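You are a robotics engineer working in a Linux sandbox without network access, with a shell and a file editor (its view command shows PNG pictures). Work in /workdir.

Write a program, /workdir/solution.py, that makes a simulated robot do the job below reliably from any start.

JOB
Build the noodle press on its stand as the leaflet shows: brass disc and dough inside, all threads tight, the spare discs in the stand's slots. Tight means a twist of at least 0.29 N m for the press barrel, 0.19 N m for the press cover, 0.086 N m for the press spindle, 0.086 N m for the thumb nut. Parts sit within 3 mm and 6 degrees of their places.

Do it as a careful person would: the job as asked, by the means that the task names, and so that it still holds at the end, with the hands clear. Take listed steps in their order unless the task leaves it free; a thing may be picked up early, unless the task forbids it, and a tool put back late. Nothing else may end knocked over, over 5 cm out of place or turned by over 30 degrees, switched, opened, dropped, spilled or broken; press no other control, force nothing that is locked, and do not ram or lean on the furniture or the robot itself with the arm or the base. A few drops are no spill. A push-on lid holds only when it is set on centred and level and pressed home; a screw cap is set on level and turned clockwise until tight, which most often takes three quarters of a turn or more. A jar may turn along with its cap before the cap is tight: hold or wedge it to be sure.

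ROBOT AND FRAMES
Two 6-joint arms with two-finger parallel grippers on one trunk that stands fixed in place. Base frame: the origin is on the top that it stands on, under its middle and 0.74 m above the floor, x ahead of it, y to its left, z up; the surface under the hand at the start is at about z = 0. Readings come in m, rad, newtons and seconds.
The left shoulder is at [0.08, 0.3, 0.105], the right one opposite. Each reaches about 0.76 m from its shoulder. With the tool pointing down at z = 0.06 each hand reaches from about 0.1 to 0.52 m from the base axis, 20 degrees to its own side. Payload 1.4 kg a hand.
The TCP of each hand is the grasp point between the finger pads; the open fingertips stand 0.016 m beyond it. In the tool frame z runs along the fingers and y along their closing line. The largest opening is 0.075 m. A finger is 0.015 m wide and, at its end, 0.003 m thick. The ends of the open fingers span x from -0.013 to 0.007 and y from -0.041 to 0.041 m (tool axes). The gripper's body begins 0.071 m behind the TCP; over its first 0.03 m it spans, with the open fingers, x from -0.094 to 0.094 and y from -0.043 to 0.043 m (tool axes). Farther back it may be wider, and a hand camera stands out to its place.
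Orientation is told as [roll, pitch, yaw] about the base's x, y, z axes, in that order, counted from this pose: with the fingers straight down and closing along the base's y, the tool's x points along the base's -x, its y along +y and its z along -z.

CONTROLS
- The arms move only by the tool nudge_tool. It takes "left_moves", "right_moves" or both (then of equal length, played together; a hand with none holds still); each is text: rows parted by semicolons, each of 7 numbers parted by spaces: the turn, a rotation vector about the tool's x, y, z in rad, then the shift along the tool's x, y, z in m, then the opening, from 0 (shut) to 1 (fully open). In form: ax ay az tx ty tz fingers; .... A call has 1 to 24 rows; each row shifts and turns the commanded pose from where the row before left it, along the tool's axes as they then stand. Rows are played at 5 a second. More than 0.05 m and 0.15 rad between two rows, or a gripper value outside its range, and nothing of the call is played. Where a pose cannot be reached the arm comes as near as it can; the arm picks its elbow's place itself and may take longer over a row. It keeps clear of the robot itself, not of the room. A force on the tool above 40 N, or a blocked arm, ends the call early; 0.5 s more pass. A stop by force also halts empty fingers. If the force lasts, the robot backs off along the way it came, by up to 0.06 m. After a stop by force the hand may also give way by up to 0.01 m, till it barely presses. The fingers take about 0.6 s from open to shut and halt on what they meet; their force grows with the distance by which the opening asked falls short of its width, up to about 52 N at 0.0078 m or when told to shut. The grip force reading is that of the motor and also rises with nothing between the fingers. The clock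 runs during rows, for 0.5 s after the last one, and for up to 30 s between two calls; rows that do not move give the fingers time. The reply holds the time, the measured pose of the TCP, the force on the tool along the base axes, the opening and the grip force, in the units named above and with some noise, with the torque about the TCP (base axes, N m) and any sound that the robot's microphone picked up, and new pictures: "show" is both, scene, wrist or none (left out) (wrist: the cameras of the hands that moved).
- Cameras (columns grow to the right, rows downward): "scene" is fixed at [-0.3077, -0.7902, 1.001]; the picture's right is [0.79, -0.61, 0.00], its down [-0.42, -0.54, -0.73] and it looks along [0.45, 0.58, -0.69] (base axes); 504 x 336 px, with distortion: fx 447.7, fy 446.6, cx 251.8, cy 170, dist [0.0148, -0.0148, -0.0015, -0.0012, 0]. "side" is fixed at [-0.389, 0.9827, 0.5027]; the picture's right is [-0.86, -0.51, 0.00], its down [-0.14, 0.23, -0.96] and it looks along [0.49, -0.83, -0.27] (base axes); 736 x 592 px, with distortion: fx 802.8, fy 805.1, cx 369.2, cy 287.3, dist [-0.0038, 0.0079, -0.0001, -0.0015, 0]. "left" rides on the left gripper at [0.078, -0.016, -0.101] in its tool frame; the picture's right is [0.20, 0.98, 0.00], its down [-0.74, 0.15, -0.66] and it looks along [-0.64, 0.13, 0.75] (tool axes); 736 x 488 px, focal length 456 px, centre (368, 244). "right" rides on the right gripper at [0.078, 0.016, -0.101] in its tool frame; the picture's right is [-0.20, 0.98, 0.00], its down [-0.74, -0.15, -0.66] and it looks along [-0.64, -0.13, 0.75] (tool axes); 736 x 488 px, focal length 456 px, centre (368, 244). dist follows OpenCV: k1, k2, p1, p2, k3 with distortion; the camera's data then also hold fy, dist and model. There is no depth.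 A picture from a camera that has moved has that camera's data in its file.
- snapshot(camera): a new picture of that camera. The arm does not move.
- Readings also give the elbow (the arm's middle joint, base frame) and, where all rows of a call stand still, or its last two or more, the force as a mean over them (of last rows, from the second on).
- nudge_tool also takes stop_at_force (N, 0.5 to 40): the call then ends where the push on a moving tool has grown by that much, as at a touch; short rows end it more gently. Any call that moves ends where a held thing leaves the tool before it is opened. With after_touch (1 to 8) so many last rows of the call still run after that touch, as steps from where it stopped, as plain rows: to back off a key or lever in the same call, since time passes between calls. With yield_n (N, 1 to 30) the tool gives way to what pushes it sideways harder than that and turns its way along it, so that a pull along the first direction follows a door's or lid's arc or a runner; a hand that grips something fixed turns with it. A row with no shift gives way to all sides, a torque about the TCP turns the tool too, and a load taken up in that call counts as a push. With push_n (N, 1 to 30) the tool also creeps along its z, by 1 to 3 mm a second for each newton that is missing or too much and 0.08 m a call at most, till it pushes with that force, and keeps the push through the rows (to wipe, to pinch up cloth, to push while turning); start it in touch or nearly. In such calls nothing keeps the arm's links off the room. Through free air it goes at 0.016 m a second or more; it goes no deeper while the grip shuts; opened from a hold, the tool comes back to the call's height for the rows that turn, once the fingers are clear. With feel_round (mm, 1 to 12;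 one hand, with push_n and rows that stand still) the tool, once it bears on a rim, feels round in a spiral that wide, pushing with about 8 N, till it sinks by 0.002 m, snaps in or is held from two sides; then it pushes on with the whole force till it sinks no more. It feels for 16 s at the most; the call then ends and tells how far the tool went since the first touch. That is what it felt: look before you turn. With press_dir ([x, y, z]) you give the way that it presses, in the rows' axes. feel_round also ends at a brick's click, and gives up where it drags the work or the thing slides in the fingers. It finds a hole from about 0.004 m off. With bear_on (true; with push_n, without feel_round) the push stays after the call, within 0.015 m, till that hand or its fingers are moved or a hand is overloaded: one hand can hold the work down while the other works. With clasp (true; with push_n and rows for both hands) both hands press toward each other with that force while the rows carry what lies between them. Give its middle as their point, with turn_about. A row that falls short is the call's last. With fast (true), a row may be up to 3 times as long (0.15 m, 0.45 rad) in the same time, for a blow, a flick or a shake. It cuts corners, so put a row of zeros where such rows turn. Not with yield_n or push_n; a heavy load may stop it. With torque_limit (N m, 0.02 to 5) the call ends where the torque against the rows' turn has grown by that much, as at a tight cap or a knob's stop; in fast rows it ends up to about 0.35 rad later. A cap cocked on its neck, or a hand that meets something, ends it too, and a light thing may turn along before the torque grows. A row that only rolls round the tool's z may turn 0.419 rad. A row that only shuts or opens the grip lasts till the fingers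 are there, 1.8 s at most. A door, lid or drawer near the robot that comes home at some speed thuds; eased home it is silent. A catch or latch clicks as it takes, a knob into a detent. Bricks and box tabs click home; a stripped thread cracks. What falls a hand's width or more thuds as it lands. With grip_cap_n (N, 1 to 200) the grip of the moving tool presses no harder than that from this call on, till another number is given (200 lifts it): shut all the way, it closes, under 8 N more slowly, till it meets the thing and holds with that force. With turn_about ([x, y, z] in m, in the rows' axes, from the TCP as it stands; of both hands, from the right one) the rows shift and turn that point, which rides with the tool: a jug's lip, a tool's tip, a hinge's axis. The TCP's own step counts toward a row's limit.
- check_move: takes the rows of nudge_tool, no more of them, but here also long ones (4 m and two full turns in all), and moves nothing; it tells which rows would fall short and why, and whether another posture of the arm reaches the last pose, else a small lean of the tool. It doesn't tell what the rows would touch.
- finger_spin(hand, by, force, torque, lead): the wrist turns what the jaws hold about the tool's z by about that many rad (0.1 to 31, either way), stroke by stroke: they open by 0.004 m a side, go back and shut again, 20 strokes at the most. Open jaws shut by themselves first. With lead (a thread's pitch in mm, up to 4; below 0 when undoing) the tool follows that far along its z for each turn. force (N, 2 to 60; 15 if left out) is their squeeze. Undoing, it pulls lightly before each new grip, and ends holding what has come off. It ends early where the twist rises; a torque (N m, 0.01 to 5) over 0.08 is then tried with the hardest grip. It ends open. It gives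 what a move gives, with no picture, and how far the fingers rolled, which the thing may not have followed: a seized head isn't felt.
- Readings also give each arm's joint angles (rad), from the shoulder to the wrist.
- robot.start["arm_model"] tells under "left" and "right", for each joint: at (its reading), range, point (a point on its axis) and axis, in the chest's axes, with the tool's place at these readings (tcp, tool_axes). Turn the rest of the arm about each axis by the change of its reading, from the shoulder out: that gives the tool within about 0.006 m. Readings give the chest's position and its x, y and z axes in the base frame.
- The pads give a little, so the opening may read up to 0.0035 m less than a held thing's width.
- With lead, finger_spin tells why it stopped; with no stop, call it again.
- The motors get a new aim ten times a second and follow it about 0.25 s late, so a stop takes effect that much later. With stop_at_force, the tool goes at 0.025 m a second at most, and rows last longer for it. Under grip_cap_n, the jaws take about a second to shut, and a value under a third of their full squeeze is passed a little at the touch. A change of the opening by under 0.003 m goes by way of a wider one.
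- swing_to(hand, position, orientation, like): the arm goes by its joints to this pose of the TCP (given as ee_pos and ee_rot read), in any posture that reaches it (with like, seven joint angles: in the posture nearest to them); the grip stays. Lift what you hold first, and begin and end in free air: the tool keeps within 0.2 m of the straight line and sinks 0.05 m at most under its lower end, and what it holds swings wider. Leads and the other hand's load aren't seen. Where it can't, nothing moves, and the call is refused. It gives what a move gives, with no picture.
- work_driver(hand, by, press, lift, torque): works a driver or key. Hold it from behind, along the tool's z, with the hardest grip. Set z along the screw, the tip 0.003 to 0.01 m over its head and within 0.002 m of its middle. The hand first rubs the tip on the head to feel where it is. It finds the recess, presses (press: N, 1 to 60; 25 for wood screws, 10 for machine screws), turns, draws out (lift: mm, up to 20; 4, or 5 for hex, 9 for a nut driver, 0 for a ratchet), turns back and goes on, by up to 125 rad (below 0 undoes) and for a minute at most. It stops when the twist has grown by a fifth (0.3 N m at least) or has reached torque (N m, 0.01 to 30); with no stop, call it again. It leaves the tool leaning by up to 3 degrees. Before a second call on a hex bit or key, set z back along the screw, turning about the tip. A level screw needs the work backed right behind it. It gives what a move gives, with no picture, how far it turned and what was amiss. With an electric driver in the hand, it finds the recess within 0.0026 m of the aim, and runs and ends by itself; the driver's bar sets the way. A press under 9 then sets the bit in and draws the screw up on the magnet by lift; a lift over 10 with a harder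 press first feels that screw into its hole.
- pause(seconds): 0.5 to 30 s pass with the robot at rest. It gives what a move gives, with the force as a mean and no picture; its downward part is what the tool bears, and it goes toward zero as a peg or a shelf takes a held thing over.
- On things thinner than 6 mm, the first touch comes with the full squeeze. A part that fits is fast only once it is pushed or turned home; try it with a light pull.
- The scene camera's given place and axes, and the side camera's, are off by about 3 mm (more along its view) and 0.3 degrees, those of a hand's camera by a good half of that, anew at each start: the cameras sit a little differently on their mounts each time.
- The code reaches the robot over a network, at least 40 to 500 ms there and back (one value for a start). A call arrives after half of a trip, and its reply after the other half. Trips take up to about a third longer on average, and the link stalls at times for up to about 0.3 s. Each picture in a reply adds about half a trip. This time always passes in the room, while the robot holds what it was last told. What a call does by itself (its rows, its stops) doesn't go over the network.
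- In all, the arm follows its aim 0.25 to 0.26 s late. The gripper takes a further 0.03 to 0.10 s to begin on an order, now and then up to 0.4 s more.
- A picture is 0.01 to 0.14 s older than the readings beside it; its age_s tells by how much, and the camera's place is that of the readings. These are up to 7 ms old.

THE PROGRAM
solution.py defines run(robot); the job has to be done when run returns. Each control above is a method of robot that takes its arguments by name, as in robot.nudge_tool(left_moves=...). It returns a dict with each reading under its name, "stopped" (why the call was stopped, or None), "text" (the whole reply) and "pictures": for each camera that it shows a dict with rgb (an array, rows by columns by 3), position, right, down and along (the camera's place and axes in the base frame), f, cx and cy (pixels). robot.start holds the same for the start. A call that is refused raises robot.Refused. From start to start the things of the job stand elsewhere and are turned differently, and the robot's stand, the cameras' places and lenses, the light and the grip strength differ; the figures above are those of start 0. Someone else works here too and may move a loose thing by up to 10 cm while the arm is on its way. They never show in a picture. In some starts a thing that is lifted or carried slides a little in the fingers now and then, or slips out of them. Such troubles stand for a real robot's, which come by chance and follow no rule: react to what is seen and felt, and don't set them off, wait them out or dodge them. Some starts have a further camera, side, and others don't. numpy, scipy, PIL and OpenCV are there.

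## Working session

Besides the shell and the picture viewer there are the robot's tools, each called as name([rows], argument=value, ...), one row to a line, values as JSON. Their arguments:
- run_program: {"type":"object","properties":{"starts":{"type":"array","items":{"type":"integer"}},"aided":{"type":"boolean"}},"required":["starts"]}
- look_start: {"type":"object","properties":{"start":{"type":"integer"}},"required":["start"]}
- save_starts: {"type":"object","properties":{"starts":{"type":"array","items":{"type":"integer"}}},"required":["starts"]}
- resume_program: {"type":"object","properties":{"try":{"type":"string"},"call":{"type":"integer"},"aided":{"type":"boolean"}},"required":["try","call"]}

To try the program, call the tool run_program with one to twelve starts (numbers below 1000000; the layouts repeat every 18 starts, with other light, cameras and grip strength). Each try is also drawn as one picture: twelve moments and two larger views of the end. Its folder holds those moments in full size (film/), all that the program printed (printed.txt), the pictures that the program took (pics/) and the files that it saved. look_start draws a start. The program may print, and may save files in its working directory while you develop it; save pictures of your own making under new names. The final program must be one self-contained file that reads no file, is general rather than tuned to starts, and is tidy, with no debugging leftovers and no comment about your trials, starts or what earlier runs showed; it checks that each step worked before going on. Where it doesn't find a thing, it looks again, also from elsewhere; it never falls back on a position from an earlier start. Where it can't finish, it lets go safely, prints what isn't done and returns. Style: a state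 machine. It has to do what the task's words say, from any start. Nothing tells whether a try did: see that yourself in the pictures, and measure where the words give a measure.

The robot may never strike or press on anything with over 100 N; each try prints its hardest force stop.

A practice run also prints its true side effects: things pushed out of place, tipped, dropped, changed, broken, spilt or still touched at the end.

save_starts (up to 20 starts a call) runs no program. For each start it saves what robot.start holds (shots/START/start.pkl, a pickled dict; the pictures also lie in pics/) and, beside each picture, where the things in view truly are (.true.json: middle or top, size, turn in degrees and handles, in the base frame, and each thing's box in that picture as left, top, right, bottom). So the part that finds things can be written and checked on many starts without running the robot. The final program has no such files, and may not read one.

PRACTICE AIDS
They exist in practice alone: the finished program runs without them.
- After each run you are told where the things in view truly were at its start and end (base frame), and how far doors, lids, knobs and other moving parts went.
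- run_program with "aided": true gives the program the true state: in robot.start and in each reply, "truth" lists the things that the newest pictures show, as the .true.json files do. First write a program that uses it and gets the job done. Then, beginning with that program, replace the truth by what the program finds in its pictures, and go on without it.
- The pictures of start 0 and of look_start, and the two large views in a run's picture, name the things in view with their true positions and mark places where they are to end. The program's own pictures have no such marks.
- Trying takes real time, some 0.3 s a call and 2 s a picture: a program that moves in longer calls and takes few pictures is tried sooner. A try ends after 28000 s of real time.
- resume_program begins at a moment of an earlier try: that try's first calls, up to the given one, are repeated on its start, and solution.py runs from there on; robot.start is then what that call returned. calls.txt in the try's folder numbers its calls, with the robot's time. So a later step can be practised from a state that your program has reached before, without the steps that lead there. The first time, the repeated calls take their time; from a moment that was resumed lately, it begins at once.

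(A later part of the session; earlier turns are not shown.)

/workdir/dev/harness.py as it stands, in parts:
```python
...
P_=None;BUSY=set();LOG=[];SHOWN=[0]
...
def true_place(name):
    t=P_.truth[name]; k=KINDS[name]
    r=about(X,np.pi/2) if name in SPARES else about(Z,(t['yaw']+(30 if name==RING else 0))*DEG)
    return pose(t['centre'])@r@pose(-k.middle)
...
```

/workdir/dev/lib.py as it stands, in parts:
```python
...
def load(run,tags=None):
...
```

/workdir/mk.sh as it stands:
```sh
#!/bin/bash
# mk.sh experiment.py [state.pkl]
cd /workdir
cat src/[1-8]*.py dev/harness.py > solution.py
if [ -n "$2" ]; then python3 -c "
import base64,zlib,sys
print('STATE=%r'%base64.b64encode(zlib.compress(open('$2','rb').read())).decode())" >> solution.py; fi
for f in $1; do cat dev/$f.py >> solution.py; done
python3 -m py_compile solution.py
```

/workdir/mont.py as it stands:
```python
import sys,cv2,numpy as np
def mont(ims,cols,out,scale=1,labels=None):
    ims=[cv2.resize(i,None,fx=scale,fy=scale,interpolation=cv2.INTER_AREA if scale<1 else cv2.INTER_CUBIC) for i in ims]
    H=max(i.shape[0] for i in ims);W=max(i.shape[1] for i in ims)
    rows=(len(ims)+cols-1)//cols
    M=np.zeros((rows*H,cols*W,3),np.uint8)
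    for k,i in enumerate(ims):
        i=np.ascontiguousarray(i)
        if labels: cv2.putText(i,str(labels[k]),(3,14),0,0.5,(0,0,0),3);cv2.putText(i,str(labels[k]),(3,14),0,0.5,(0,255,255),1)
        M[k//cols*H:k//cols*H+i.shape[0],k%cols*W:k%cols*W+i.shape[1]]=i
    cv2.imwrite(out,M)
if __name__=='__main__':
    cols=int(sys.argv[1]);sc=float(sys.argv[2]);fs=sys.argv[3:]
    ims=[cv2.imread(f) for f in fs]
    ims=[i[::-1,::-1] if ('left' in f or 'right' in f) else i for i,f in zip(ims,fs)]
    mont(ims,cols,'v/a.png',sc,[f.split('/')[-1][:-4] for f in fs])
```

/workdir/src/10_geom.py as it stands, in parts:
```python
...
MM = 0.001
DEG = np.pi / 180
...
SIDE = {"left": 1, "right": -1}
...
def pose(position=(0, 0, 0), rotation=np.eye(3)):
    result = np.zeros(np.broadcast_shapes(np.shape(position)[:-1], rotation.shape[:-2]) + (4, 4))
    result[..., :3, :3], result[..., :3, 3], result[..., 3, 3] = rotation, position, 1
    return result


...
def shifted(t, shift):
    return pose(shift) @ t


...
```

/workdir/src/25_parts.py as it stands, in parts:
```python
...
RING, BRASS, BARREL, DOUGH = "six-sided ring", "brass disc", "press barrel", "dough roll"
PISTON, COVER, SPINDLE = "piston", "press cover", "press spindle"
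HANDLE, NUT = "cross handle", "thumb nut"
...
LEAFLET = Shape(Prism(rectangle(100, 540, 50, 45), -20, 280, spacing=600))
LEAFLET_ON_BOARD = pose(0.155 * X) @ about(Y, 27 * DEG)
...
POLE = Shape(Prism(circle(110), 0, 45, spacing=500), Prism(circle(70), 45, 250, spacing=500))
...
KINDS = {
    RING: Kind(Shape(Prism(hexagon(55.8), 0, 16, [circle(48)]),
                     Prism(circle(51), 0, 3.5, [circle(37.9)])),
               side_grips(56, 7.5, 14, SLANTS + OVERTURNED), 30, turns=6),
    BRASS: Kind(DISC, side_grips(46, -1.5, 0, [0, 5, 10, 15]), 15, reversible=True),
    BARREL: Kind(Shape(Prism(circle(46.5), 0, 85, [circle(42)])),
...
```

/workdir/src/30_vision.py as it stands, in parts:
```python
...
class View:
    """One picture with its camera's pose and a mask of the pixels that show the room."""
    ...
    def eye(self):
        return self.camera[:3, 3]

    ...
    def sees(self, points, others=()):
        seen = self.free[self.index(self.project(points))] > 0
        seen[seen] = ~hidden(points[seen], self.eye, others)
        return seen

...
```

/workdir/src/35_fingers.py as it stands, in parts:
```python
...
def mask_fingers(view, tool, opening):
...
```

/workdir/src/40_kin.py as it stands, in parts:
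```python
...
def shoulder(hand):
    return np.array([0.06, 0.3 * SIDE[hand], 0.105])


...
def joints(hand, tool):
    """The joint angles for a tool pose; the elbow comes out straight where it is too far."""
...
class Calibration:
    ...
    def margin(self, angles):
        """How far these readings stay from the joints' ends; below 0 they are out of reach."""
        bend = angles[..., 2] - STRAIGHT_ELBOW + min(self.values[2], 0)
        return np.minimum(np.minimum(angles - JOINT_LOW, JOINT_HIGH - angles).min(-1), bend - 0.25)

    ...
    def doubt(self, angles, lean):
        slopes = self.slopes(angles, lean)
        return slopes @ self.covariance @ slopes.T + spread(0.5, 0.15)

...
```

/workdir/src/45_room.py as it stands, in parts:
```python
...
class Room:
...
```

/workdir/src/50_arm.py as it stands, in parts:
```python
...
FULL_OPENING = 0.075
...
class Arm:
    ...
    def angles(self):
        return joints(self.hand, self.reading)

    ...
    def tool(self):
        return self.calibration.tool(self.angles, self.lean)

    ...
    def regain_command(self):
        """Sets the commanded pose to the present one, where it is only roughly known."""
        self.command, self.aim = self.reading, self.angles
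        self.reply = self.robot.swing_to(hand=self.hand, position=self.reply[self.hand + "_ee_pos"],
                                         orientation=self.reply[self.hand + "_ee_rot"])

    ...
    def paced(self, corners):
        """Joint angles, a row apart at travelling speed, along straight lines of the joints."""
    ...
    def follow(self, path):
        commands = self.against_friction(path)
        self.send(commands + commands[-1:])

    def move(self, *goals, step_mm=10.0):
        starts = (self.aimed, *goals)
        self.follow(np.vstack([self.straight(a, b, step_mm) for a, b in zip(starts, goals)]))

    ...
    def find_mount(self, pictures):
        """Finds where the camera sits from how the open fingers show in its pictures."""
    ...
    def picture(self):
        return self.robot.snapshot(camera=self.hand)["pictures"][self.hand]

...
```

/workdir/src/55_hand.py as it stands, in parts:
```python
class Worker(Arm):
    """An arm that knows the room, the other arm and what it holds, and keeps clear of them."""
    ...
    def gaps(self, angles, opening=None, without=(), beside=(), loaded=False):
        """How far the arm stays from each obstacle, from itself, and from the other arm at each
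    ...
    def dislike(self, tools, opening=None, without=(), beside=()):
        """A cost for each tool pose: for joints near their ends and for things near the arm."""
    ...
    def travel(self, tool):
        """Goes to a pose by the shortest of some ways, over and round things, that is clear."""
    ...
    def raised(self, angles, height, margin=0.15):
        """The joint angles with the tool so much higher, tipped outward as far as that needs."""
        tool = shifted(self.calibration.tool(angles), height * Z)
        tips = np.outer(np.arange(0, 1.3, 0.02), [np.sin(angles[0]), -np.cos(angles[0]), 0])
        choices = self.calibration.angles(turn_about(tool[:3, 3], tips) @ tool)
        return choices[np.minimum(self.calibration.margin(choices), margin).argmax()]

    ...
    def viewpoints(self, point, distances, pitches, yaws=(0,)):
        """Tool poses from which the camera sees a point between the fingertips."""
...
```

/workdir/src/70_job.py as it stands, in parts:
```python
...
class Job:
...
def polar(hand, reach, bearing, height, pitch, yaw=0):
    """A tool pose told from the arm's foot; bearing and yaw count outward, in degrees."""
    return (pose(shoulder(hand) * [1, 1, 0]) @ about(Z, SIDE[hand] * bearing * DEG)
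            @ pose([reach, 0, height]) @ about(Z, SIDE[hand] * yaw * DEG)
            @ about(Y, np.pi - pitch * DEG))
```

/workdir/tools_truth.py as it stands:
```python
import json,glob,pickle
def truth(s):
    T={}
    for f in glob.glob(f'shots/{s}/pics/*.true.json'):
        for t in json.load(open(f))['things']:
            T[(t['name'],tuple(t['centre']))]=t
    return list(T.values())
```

View /workdir/v/a.png

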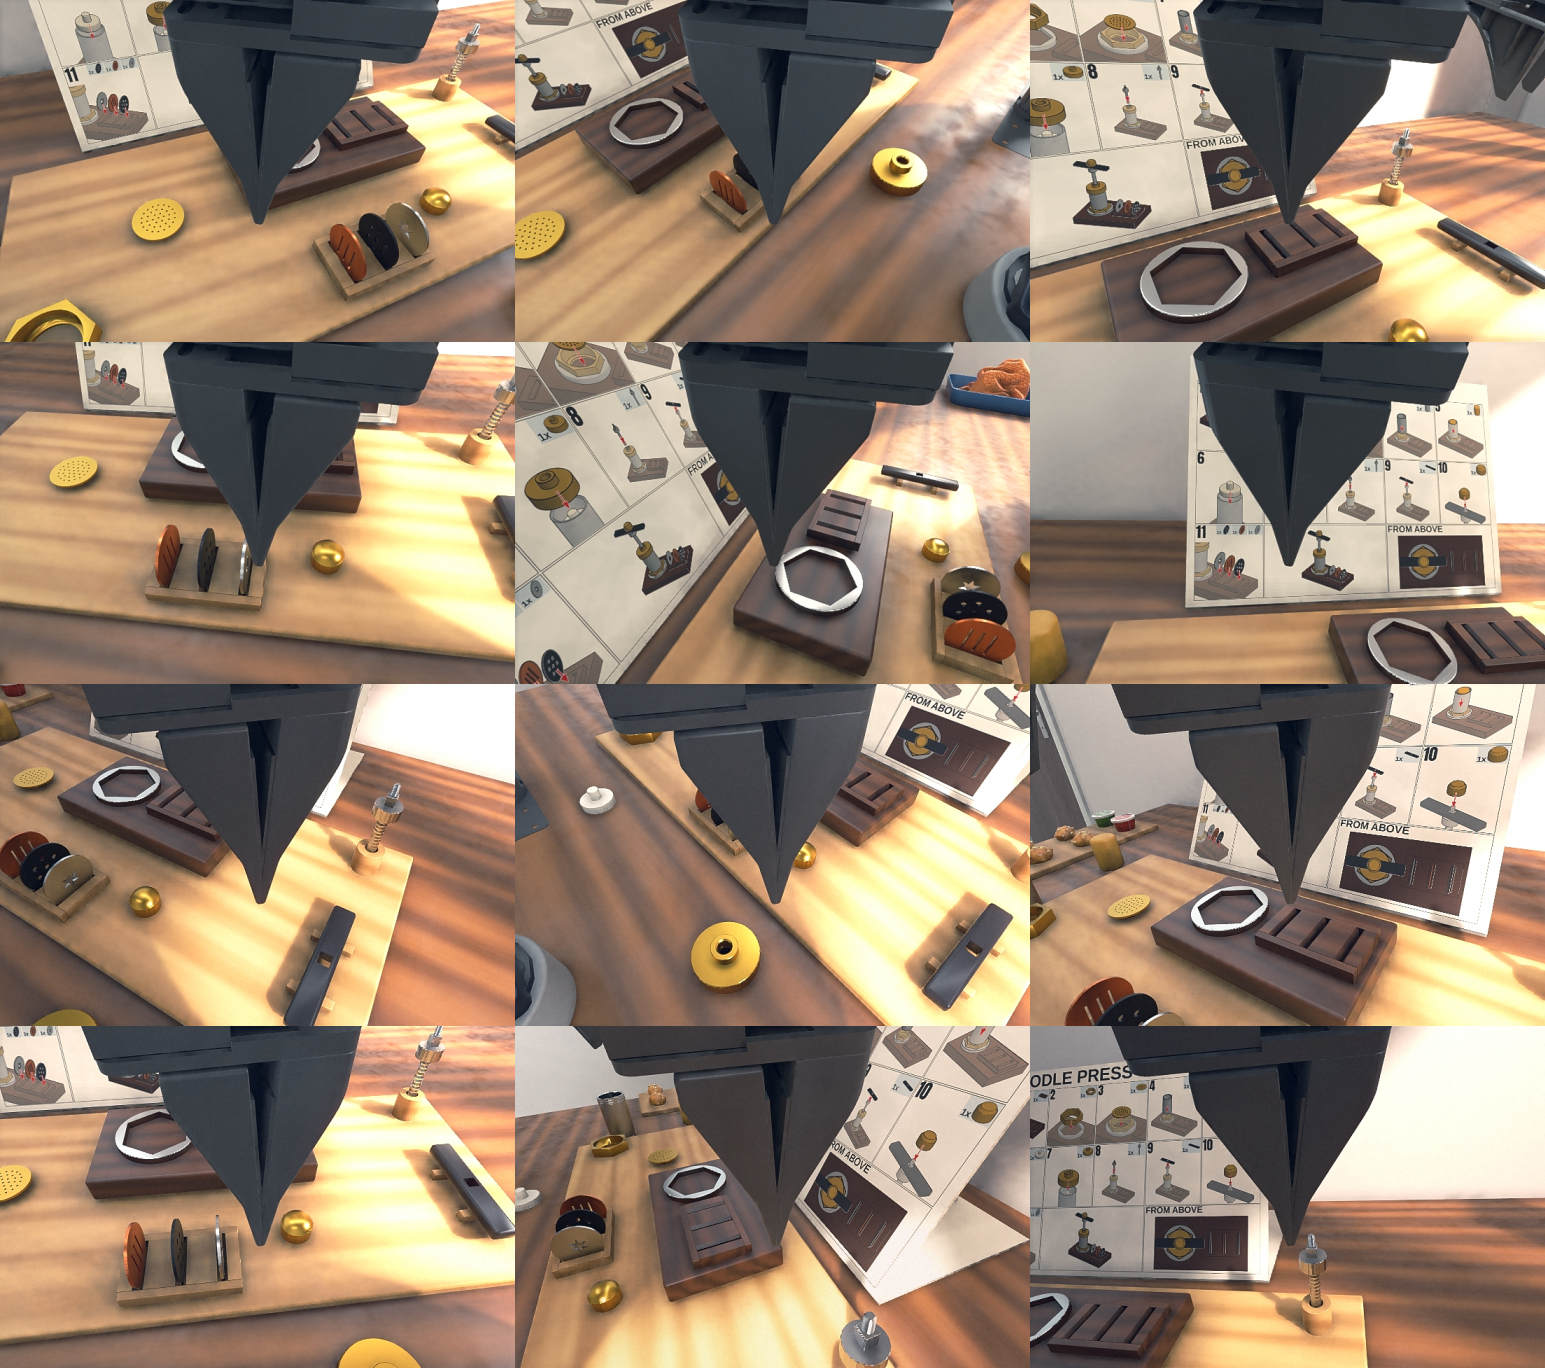

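```bash
cd /workdir && cat > dev/s1.py <<'EOF'
from lib import *
import tools_truth
os.chdir('/workdir')
for s in range(18):
    T={t['name']:t for t in tools_truth.truth(s)}
    b=np.array(T[BRASS]['centre'][:2])-[.01,.165]
    print(s,b,' | '.join('%s %.2f %.2f %d t%d'%(n.split()[-1][:4],*T[n]['centre'][:2],T[n]['foot_top_z'][0]*1e3,T[n]['tilt']) if n in T else '-' for n in (RING,BARREL,DOUGH,PISTON,COVER,NUT)))
EOF
cd dev && python3 s1.py
```

```text
0 [ 0.29 -0.1 ] ring 0.36 0.14 12 t0 | barr 0.23 0.25 0 t0 | roll 0.16 -0.03 12 t0 | pist 0.34 0.24 0 t0 | cove 0.15 -0.21 -2 t19 | nut 0.21 -0.31 12 t0
1 [0.34 0.05] ring 0.27 0.30 12 t0 | barr 0.29 0.38 0 t0 | roll 0.42 0.39 0 t0 | pist 0.15 0.20 0 t0 | cove 0.15 -0.07 0 t0 | nut 0.27 -0.04 12 t0
2 [ 0.34 -0.05] ring 0.18 0.20 -1 t12 | barr 0.25 0.29 0 t0 | roll 0.16 0.04 -7 t90 | pist 0.28 0.09 12 t0 | cove 0.16 -0.12 0 t0 | nut 0.39 -0.26 12 t0
3 [0.29 0.  ] ring 0.13 -0.10 -3 t13 | barr 0.37 0.19 12 t0 | roll 0.14 0.17 0 t0 | pist 0.26 0.32 0 t0 | cove 0.28 -0.34 0 t0 | nut 0.41 0.04 12 t0
4 [ 0.34 -0.05] ring 0.44 0.09 12 t0 | barr 0.49 0.21 0 t0 | roll 0.25 0.18 12 t0 | pist 0.36 0.29 0 t0 | cove 0.19 -0.23 -3 t15 | nut 0.45 -0.37 0 t0
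5 [0.34 0.  ] ring 0.17 0.21 0 t0 | barr 0.32 0.38 -8 t90 | roll 0.27 0.11 12 t0 | pist 0.42 0.35 0 t0 | cove 0.50 -0.27 0 t0 | nut 0.16 0.00 0 t0
6 [0.34 0.05] ring 0.25 0.27 12 t0 | barr 0.50 0.41 -3 t90 | roll 0.15 0.16 0 t0 | pist 0.20 0.12 -2 t41 | cove 0.42 -0.30 0 t0 | nut 0.24 -0.16 12 t0
7 [ 0.34 -0.05] ring 0.20 0.11 -3 t21 | barr 0.19 0.27 0 t0 | roll 0.41 0.18 12 t0 | pist 0.18 -0.09 0 t0 | cove 0.49 -0.35 -2 t14 | nut 0.47 -0.18 12 t0
8 [ 0.34 -0.15] ring 0.41 0.16 -4 t18 | barr 0.19 0.19 -6 t90 | roll 0.30 0.20 0 t0 | pist 0.16 -0.06 0 t0 | cove 0.33 -0.48 0 t0 | nut 0.51 -0.43 0 t0
9 [ 0.29 -0.1 ] ring 0.22 0.20 12 t0 | barr 0.32 0.23 0 t0 | roll 0.13 -0.00 0 t0 | pist 0.39 0.06 12 t0 | cove 0.25 -0.29 12 t0 | nut 0.40 -0.43 0 t180
10 [ 0.34 -0.15] ring 0.18 -0.24 0 t0 | barr 0.18 0.09 0 t0 | roll 0.16 -0.02 0 t0 | pist 0.29 0.17 0 t0 | cove 0.25 -0.01 12 t0 | nut 0.40 -0.34 12 t0
11 [ 0.34 -0.05] ring 0.16 -0.00 0 t0 | barr 0.33 0.19 12 t0 | roll 0.19 0.14 0 t0 | pist 0.22 0.23 12 t0 | cove 0.16 -0.08 0 t0 | nut 0.24 -0.17 12 t0
12 [0.29 0.  ] ring 0.18 0.13 12 t0 | barr 0.32 0.36 -9 t90 | roll 0.24 0.35 0 t0 | pist 0.37 0.35 0 t0 | cove 0.43 -0.32 -2 t13 | nut 0.14 -0.19 0 t0
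13 [ 0.34 -0.1 ] ring 0.34 0.14 12 t0 | barr 0.15 0.08 0 t0 | roll 0.23 -0.03 12 t0 | pist 0.23 0.15 12 t0 | cove 0.41 -0.30 12 t0 | nut 0.43 -0.42 0 t0
14 [ 0.34 -0.05] ring 0.27 0.04 12 t0 | barr 0.28 0.32 -8 t90 | roll 0.28 0.13 12 t0 | pist 0.24 0.30 0 t0 | cove 0.45 -0.39 0 t0 | nut 0.18 -0.01 0 t0
15 [ 0.34 -0.15] ring 0.26 0.01 12 t0 | barr 0.23 0.10 12 t0 | roll 0.17 -0.06 -8 t90 | pist 0.36 0.19 0 t0 | cove 0.18 -0.36 0 t0 | nut 0.37 -0.36 12 t0
16 [ 0.34 -0.1 ] ring 0.25 -0.23 12 t0 | barr 0.43 0.12 12 t0 | roll 0.45 0.04 12 t0 | pist 0.17 0.13 0 t0 | cove 0.15 -0.09 0 t0 | nut 0.46 -0.29 12 t0
17 [ 0.34 -0.1 ] ring 0.27 0.00 12 t0 | barr 0.17 0.00 0 t0 | roll 0.52 0.15 0 t0 | pist 0.47 0.23 0 t0 | cove 0.33 -0.44 0 t0 | nut 0.25 -0.41 -3 t35
```

```bash
cd /workdir && cat >> dev/lib.py <<'EOF'
def dbg(*a): pass
def show(*a,**k): pass
U=np.array([MM]*3+[DEG]*3)
def state(path):
    st=pickle.load(open('/workdir/runs/'+path,'rb'))
    def mk(c,d): o=c.__new__(c); o.__dict__.update(d); return o
    job=mk(Job,st['job']); job.room=mk(Room,st['room']); job.arms=[]
    for a,c in st['arms']:
        a=mk(Worker,a); a.calibration=mk(Calibration,c); a.room=job.room; job.arms.append(a)
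    job.arms[0].other,job.arms[1].other=job.arms[::-1]
    return job,st
def nominal(board=(0.34,0,0)):
    class R: start=pickle.load(open('/workdir/shots/0/start.pkl','rb'))
    room=Room(pose(board)); arms=[Worker(R,h,room) for h in SIDE]; arms[0].other,arms[1].other=arms[::-1]
    return room,arms
EOF
cat > dev/s2.py <<'EOF'
from lib import *
room,arms=nominal(); a=arms[0]
for p in (-15,-8,0,8):
  for r in (0.1,0.12,0.14,0.16,0.18,0.22,0.26,0.3,0.34):
    zs=np.arange(0.05,0.3,0.005); q=a.calibration.angles(np.array([polar('left',r,0,z,p) for z in zs]))
    m=a.calibration.margin(q); ok=m>0.04
    if ok.any(): print(p,r,'zmax %.3f'%zs[ok].max(),'self gap %.3f'%a.gaps(q[ok][-1],0)[-1],q[ok][-1])
EOF
cd dev && python3 s2.py
```

```text
-15 0.1 zmax 0.115 self gap -0.005 [ 0.   -0.25  0.59 -0.08 -0.    0.  ]
-15 0.12 zmax 0.115 self gap 0.004 [ 0.   -0.17  0.53 -0.09 -0.    0.  ]
-15 0.14 zmax 0.120 self gap 0.014 [ 0.   -0.1   0.45 -0.09 -0.    0.  ]
-15 0.16 zmax 0.120 self gap 0.024 [ 0.   -0.02  0.37 -0.09 -0.    0.  ]
-15 0.18 zmax 0.120 self gap 0.034 [ 0.    0.05  0.3  -0.09 -0.    0.  ]
-15 0.22 zmax 0.115 self gap 0.049 [ 0.    0.21  0.14 -0.09 -0.    0.  ]
-15 0.26 zmax 0.105 self gap 0.058 [ 0.    0.36 -0.02 -0.08 -0.    0.  ]
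-15 0.3 zmax 0.085 self gap 0.070 [ 0.    0.53 -0.19 -0.08 -0.    0.  ]
-15 0.34 zmax 0.055 self gap 0.082 [ 0.    0.72 -0.37 -0.09 -0.    0.  ]
-8 0.1 zmax 0.125 self gap -0.004 [ 0.   -0.37  0.59 -0.08 -0.    0.  ]
-8 0.12 zmax 0.130 self gap 0.005 [ 0.   -0.29  0.51 -0.09 -0.    0.  ]
-8 0.14 zmax 0.135 self gap 0.016 [ 0.   -0.21  0.44 -0.09 -0.    0.  ]
-8 0.16 zmax 0.140 self gap 0.026 [ 0.   -0.13  0.35 -0.08 -0.    0.  ]
-8 0.18 zmax 0.140 self gap 0.035 [ 0.   -0.06  0.28 -0.09 -0.    0.  ]
-8 0.22 zmax 0.140 self gap 0.049 [ 0.    0.09  0.13 -0.08 -0.    0.  ]
-8 0.26 zmax 0.135 self gap 0.058 [ 0.    0.25 -0.03 -0.08 -0.    0.  ]
-8 0.3 zmax 0.120 self gap 0.069 [ 0.    0.41 -0.19 -0.08 -0.    0.  ]
-8 0.34 zmax 0.100 self gap 0.080 [ 0.    0.58 -0.36 -0.08 -0.    0.  ]
0 0.1 zmax 0.135 self gap -0.003 [ 0.   -0.49  0.58 -0.09 -0.    0.  ]
0 0.12 zmax 0.145 self gap 0.008 [ 0.   -0.41  0.5  -0.09 -0.    0.  ]
0 0.14 zmax 0.155 self gap 0.019 [ 0.   -0.33  0.41 -0.08 -0.    0.  ]
0 0.16 zmax 0.160 self gap 0.029 [ 0.   -0.25  0.33 -0.08 -0.    0.  ]
0 0.18 zmax 0.165 self gap 0.039 [ 0.   -0.17  0.25 -0.08 -0.    0.  ]
0 0.22 zmax 0.170 self gap 0.050 [ 0.   -0.02  0.09 -0.08 -0.    0.  ]
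0 0.26 zmax 0.165 self gap 0.061 [ 0.    0.13 -0.05 -0.09 -0.    0.  ]
0 0.3 zmax 0.155 self gap 0.071 [ 0.    0.29 -0.19 -0.09 -0.    0.  ]
0 0.34 zmax 0.140 self gap 0.082 [ 0.    0.45 -0.36 -0.09 -0.    0.  ]
8 0.1 zmax 0.150 self gap -0.000 [ 0.   -0.61  0.56 -0.09 -0.    0.  ]
8 0.12 zmax 0.165 self gap 0.012 [ 0.   -0.52  0.46 -0.08 -0.    0.  ]
8 0.14 zmax 0.175 self gap 0.023 [ 0.   -0.43  0.37 -0.08 -0.    0.  ]
8 0.16 zmax 0.180 self gap 0.033 [ 0.   -0.35  0.31 -0.09 -0.    0.  ]
8 0.18 zmax 0.190 self gap 0.043 [ 0.   -0.27  0.21 -0.08 -0.    0.  ]
8 0.22 zmax 0.195 self gap 0.054 [ 0.   -0.12  0.07 -0.09 -0.    0.  ]
8 0.26 zmax 0.200 self gap 0.063 [ 0.    0.04 -0.1  -0.08 -0.    0.  ]
8 0.3 zmax 0.195 self gap 0.073 [ 0.    0.19 -0.25 -0.08 -0.    0.  ]
8 0.34 zmax 0.180 self gap 0.084 [ 0.    0.34 -0.38 -0.1  -0.    0.  ]
```

```bash
cd /workdir && cat > dev/s3.py <<'EOF'
from lib import *
room,arms=nominal((0.34,-0.05,0))
g=np.stack(np.meshgrid(np.arange(0.1,0.56,0.02),np.arange(-0.56,0.57,0.02),[0.02],indexing='ij'),-1)[:,:,0]
r=np.min([norm(g[...,:2]-shoulder(h)[:2],axis=-1) for h in SIDE],0); ok=(r>0.11)&(r<0.53); P=g[ok]
def cover(a):
    c=0
    for arm in arms:
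        t=polar(arm.hand,*a); v=V[arm.hand]; v.camera=t@arm.mount
        c=c+v.sees(P,[(LEAFLET,room.board@LEAFLET_ON_BOARD),(POLE,np.eye(4))])*np.clip((0.62-norm(P-v.eye,axis=1))/0.25,0,1)
    return c
V={}
for arm in arms:
    v=View(arm.robot.start['pictures'][arm.hand]); v.camera=arm.mount; mask_fingers(v,np.eye(4),0); v.free=cv2.erode(v.free,np.ones((51,51),np.uint8),borderValue=0); V[arm.hand]=v
C=[(r,b,z,p,y) for r,z,p in[(.15,.15,0),(.22,.165,0),(.3,.155,0),(.36,.16,10)] for b in range(-80,61,10) for y in(-105,-80,-50,0,50,80,105)]
C=[c for c in C if np.isfinite(arms[0].dislike(polar('left',*c)[None],0))[0] or c[3]==0 and arms[0].gaps(arms[0].calibration.angles(polar('left',*c)),0).min()>0.015]
M=np.array([cover(c) for c in C]); tot=cover((0.22,-35,0.165,0,0))+cover((0.33,-45,0.16,25,0))
for k in range(9):
    i=(1-np.exp(-(tot+M)/1.0)).sum(1).argmax(); tot=tot+M[i]; print(C[i],np.percentile(tot,[0,2,10,50]))
o=np.full(ok.shape,-1.);o[ok]=tot
for row in o[::-2,::-1]: print(''.join(' ' if x<0 else str(min(9,int(x))) for x in row))
EOF
cd dev && python3 s3.py
```

```text
(0.22, 40, 0.165, 0, -105) [0. 0. 0. 1.]
(0.22, 10, 0.165, 0, 50) [0. 0. 0. 1.]
(0.22, 50, 0.165, 0, -105) [0.   0.   0.   1.67]
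(0.22, -30, 0.165, 0, -50) [0.   0.   0.86 2.  ]
(0.22, 0, 0.165, 0, 50) [0.   0.   0.99 2.  ]
(0.22, 20, 0.165, 0, -50) [0.   0.   1.   2.69]
(0.36, -70, 0.16, 10, 0) [0.   0.   1.19 3.  ]
(0.22, 20, 0.165, 0, 50) [0.   0.   1.71 3.  ]
(0.3, 0, 0.155, 0, 50) [0.   0.   1.85 3.46]
     12332222110000000             00000000122122321     
122333333333222000000000000   000000000000222333333333211
123344453334433322223222221222122222322123334433354443321
122344444455444324334444332121223444433323444554544443222
124445554443443343443445554323455554343333344344445544421
133555565443443333444444333454333444444333344344565555331
123445544432533223333443333565333244333322335234445544321
222344454544222233444333323343323333444222222445455443222
223456655654433222343432344423443324343222334456556654322
222344455543222222233334432343233433332222222345554443222
22233344553     2222333332112111333332222     34544333222
112222222         111222111111111222111         222222211
```

```bash
cd /workdir && cat > dev/x6.py <<'EOF'
SURVEY=[(0.22,-35,0.165,0,0),(0.2,-60,0.165,0,0),(0.33,-45,0.17,25,0),(0.33,-65,0.15,5,60),(0.36,-70,0.16,10,0),(0.22,-30,0.165,0,-50),(0.15,-15,0.155,0,0),
        (0.22,20,0.165,0,-50),(0.22,45,0.165,0,-100),(0.35,-10,0.17,15,-60),(0.3,0,0.155,0,0),(0.22,-5,0.165,0,50)]
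def main(robot):
    board=pose(np.array(robot.truth['brass disc']['centre'])*[1,1,0]-[0.01,0.165,0])
    job=Job(robot,board); log=[]
    def look(arm,tag):
        job.look(arm); log.append(dict(n=P_.n,hand=arm.hand,tag=tag,angles=arm.angles,lean=arm.lean,width=arm.width,camera=arm.tool@arm.mount,tool=arm.tool,truth=dict(P_.truth),doubt=arm.calibration.doubt(arm.angles,arm.lean)))
        pickle.dump((log,board,[(a.mount,a.calibration.__dict__) for a in job.arms]),open('log.pkl','wb'))
    for n in KINDS:
        if n in robot.truth: job.room.places[n]=true_place(n)
    for arm in job.arms:
        arm.move(shifted(arm.tool,[0,0,0.015])); arm.move(polar(arm.hand,0.3,0,0.18,15)); arm.regain_command()
        arm.find_mount([robot.start['pictures'][arm.hand],arm.picture()])
    for arm in job.arms:
        arm.opening=0
        for a in SURVEY:
            q=arm.raised(joints(arm.hand,polar(arm.hand,*a))-arm.calibration.values[:6],0,0.04) if not arm.calibration.records else arm.raised(arm.calibration.angles(polar(arm.hand,*a)),0,0.04)
            arm.follow(arm.paced([arm.aim,q])); look(arm,'survey')
        for l in log:
            if l['hand']==arm.hand: l['tool']=arm.calibration.tool(l['angles'],l['lean']); l['camera']=l['tool']@arm.mount
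    for arm in job.arms:
        arm.opening=FULL_OPENING
        for n in (RING,BARREL,DOUGH,PISTON,COVER,NUT):
            c=np.array(P_.truth[n]['centre'])
            if (c[1]>0)!=(arm.hand=='left'): continue
            for m in KINDS:
                if m in P_.truth: job.room.places[m]=true_place(m)
            for yaws in ((-25,-40,-60),(25,40,60)):
                ds=np.array([0.24,0.27,0.3,0.33])
                tools=arm.viewpoints(c,ds,(-8,0,8,16,25),yaws); cost=arm.dislike(tools,beside=[arm.other.aim])+np.repeat(10*ds,15)+100*(tools[:,2,3]<0.09)
                try: arm.travel(tools[cost.argmin()]); look(arm,n)
                except Setback as e: dbg(n,e)
        arm.travel(polar(arm.hand,0.26,0,0.2,25))
EOF
./mk.sh x6 && timeout 500 python3 dev/fake.py 1 | tail -5
```

```text
  82   130 cal right 0.00 577 [-0.  0.  0.  0. -0.  0.]
  83   134 real 15.16 cpu 15.81
```

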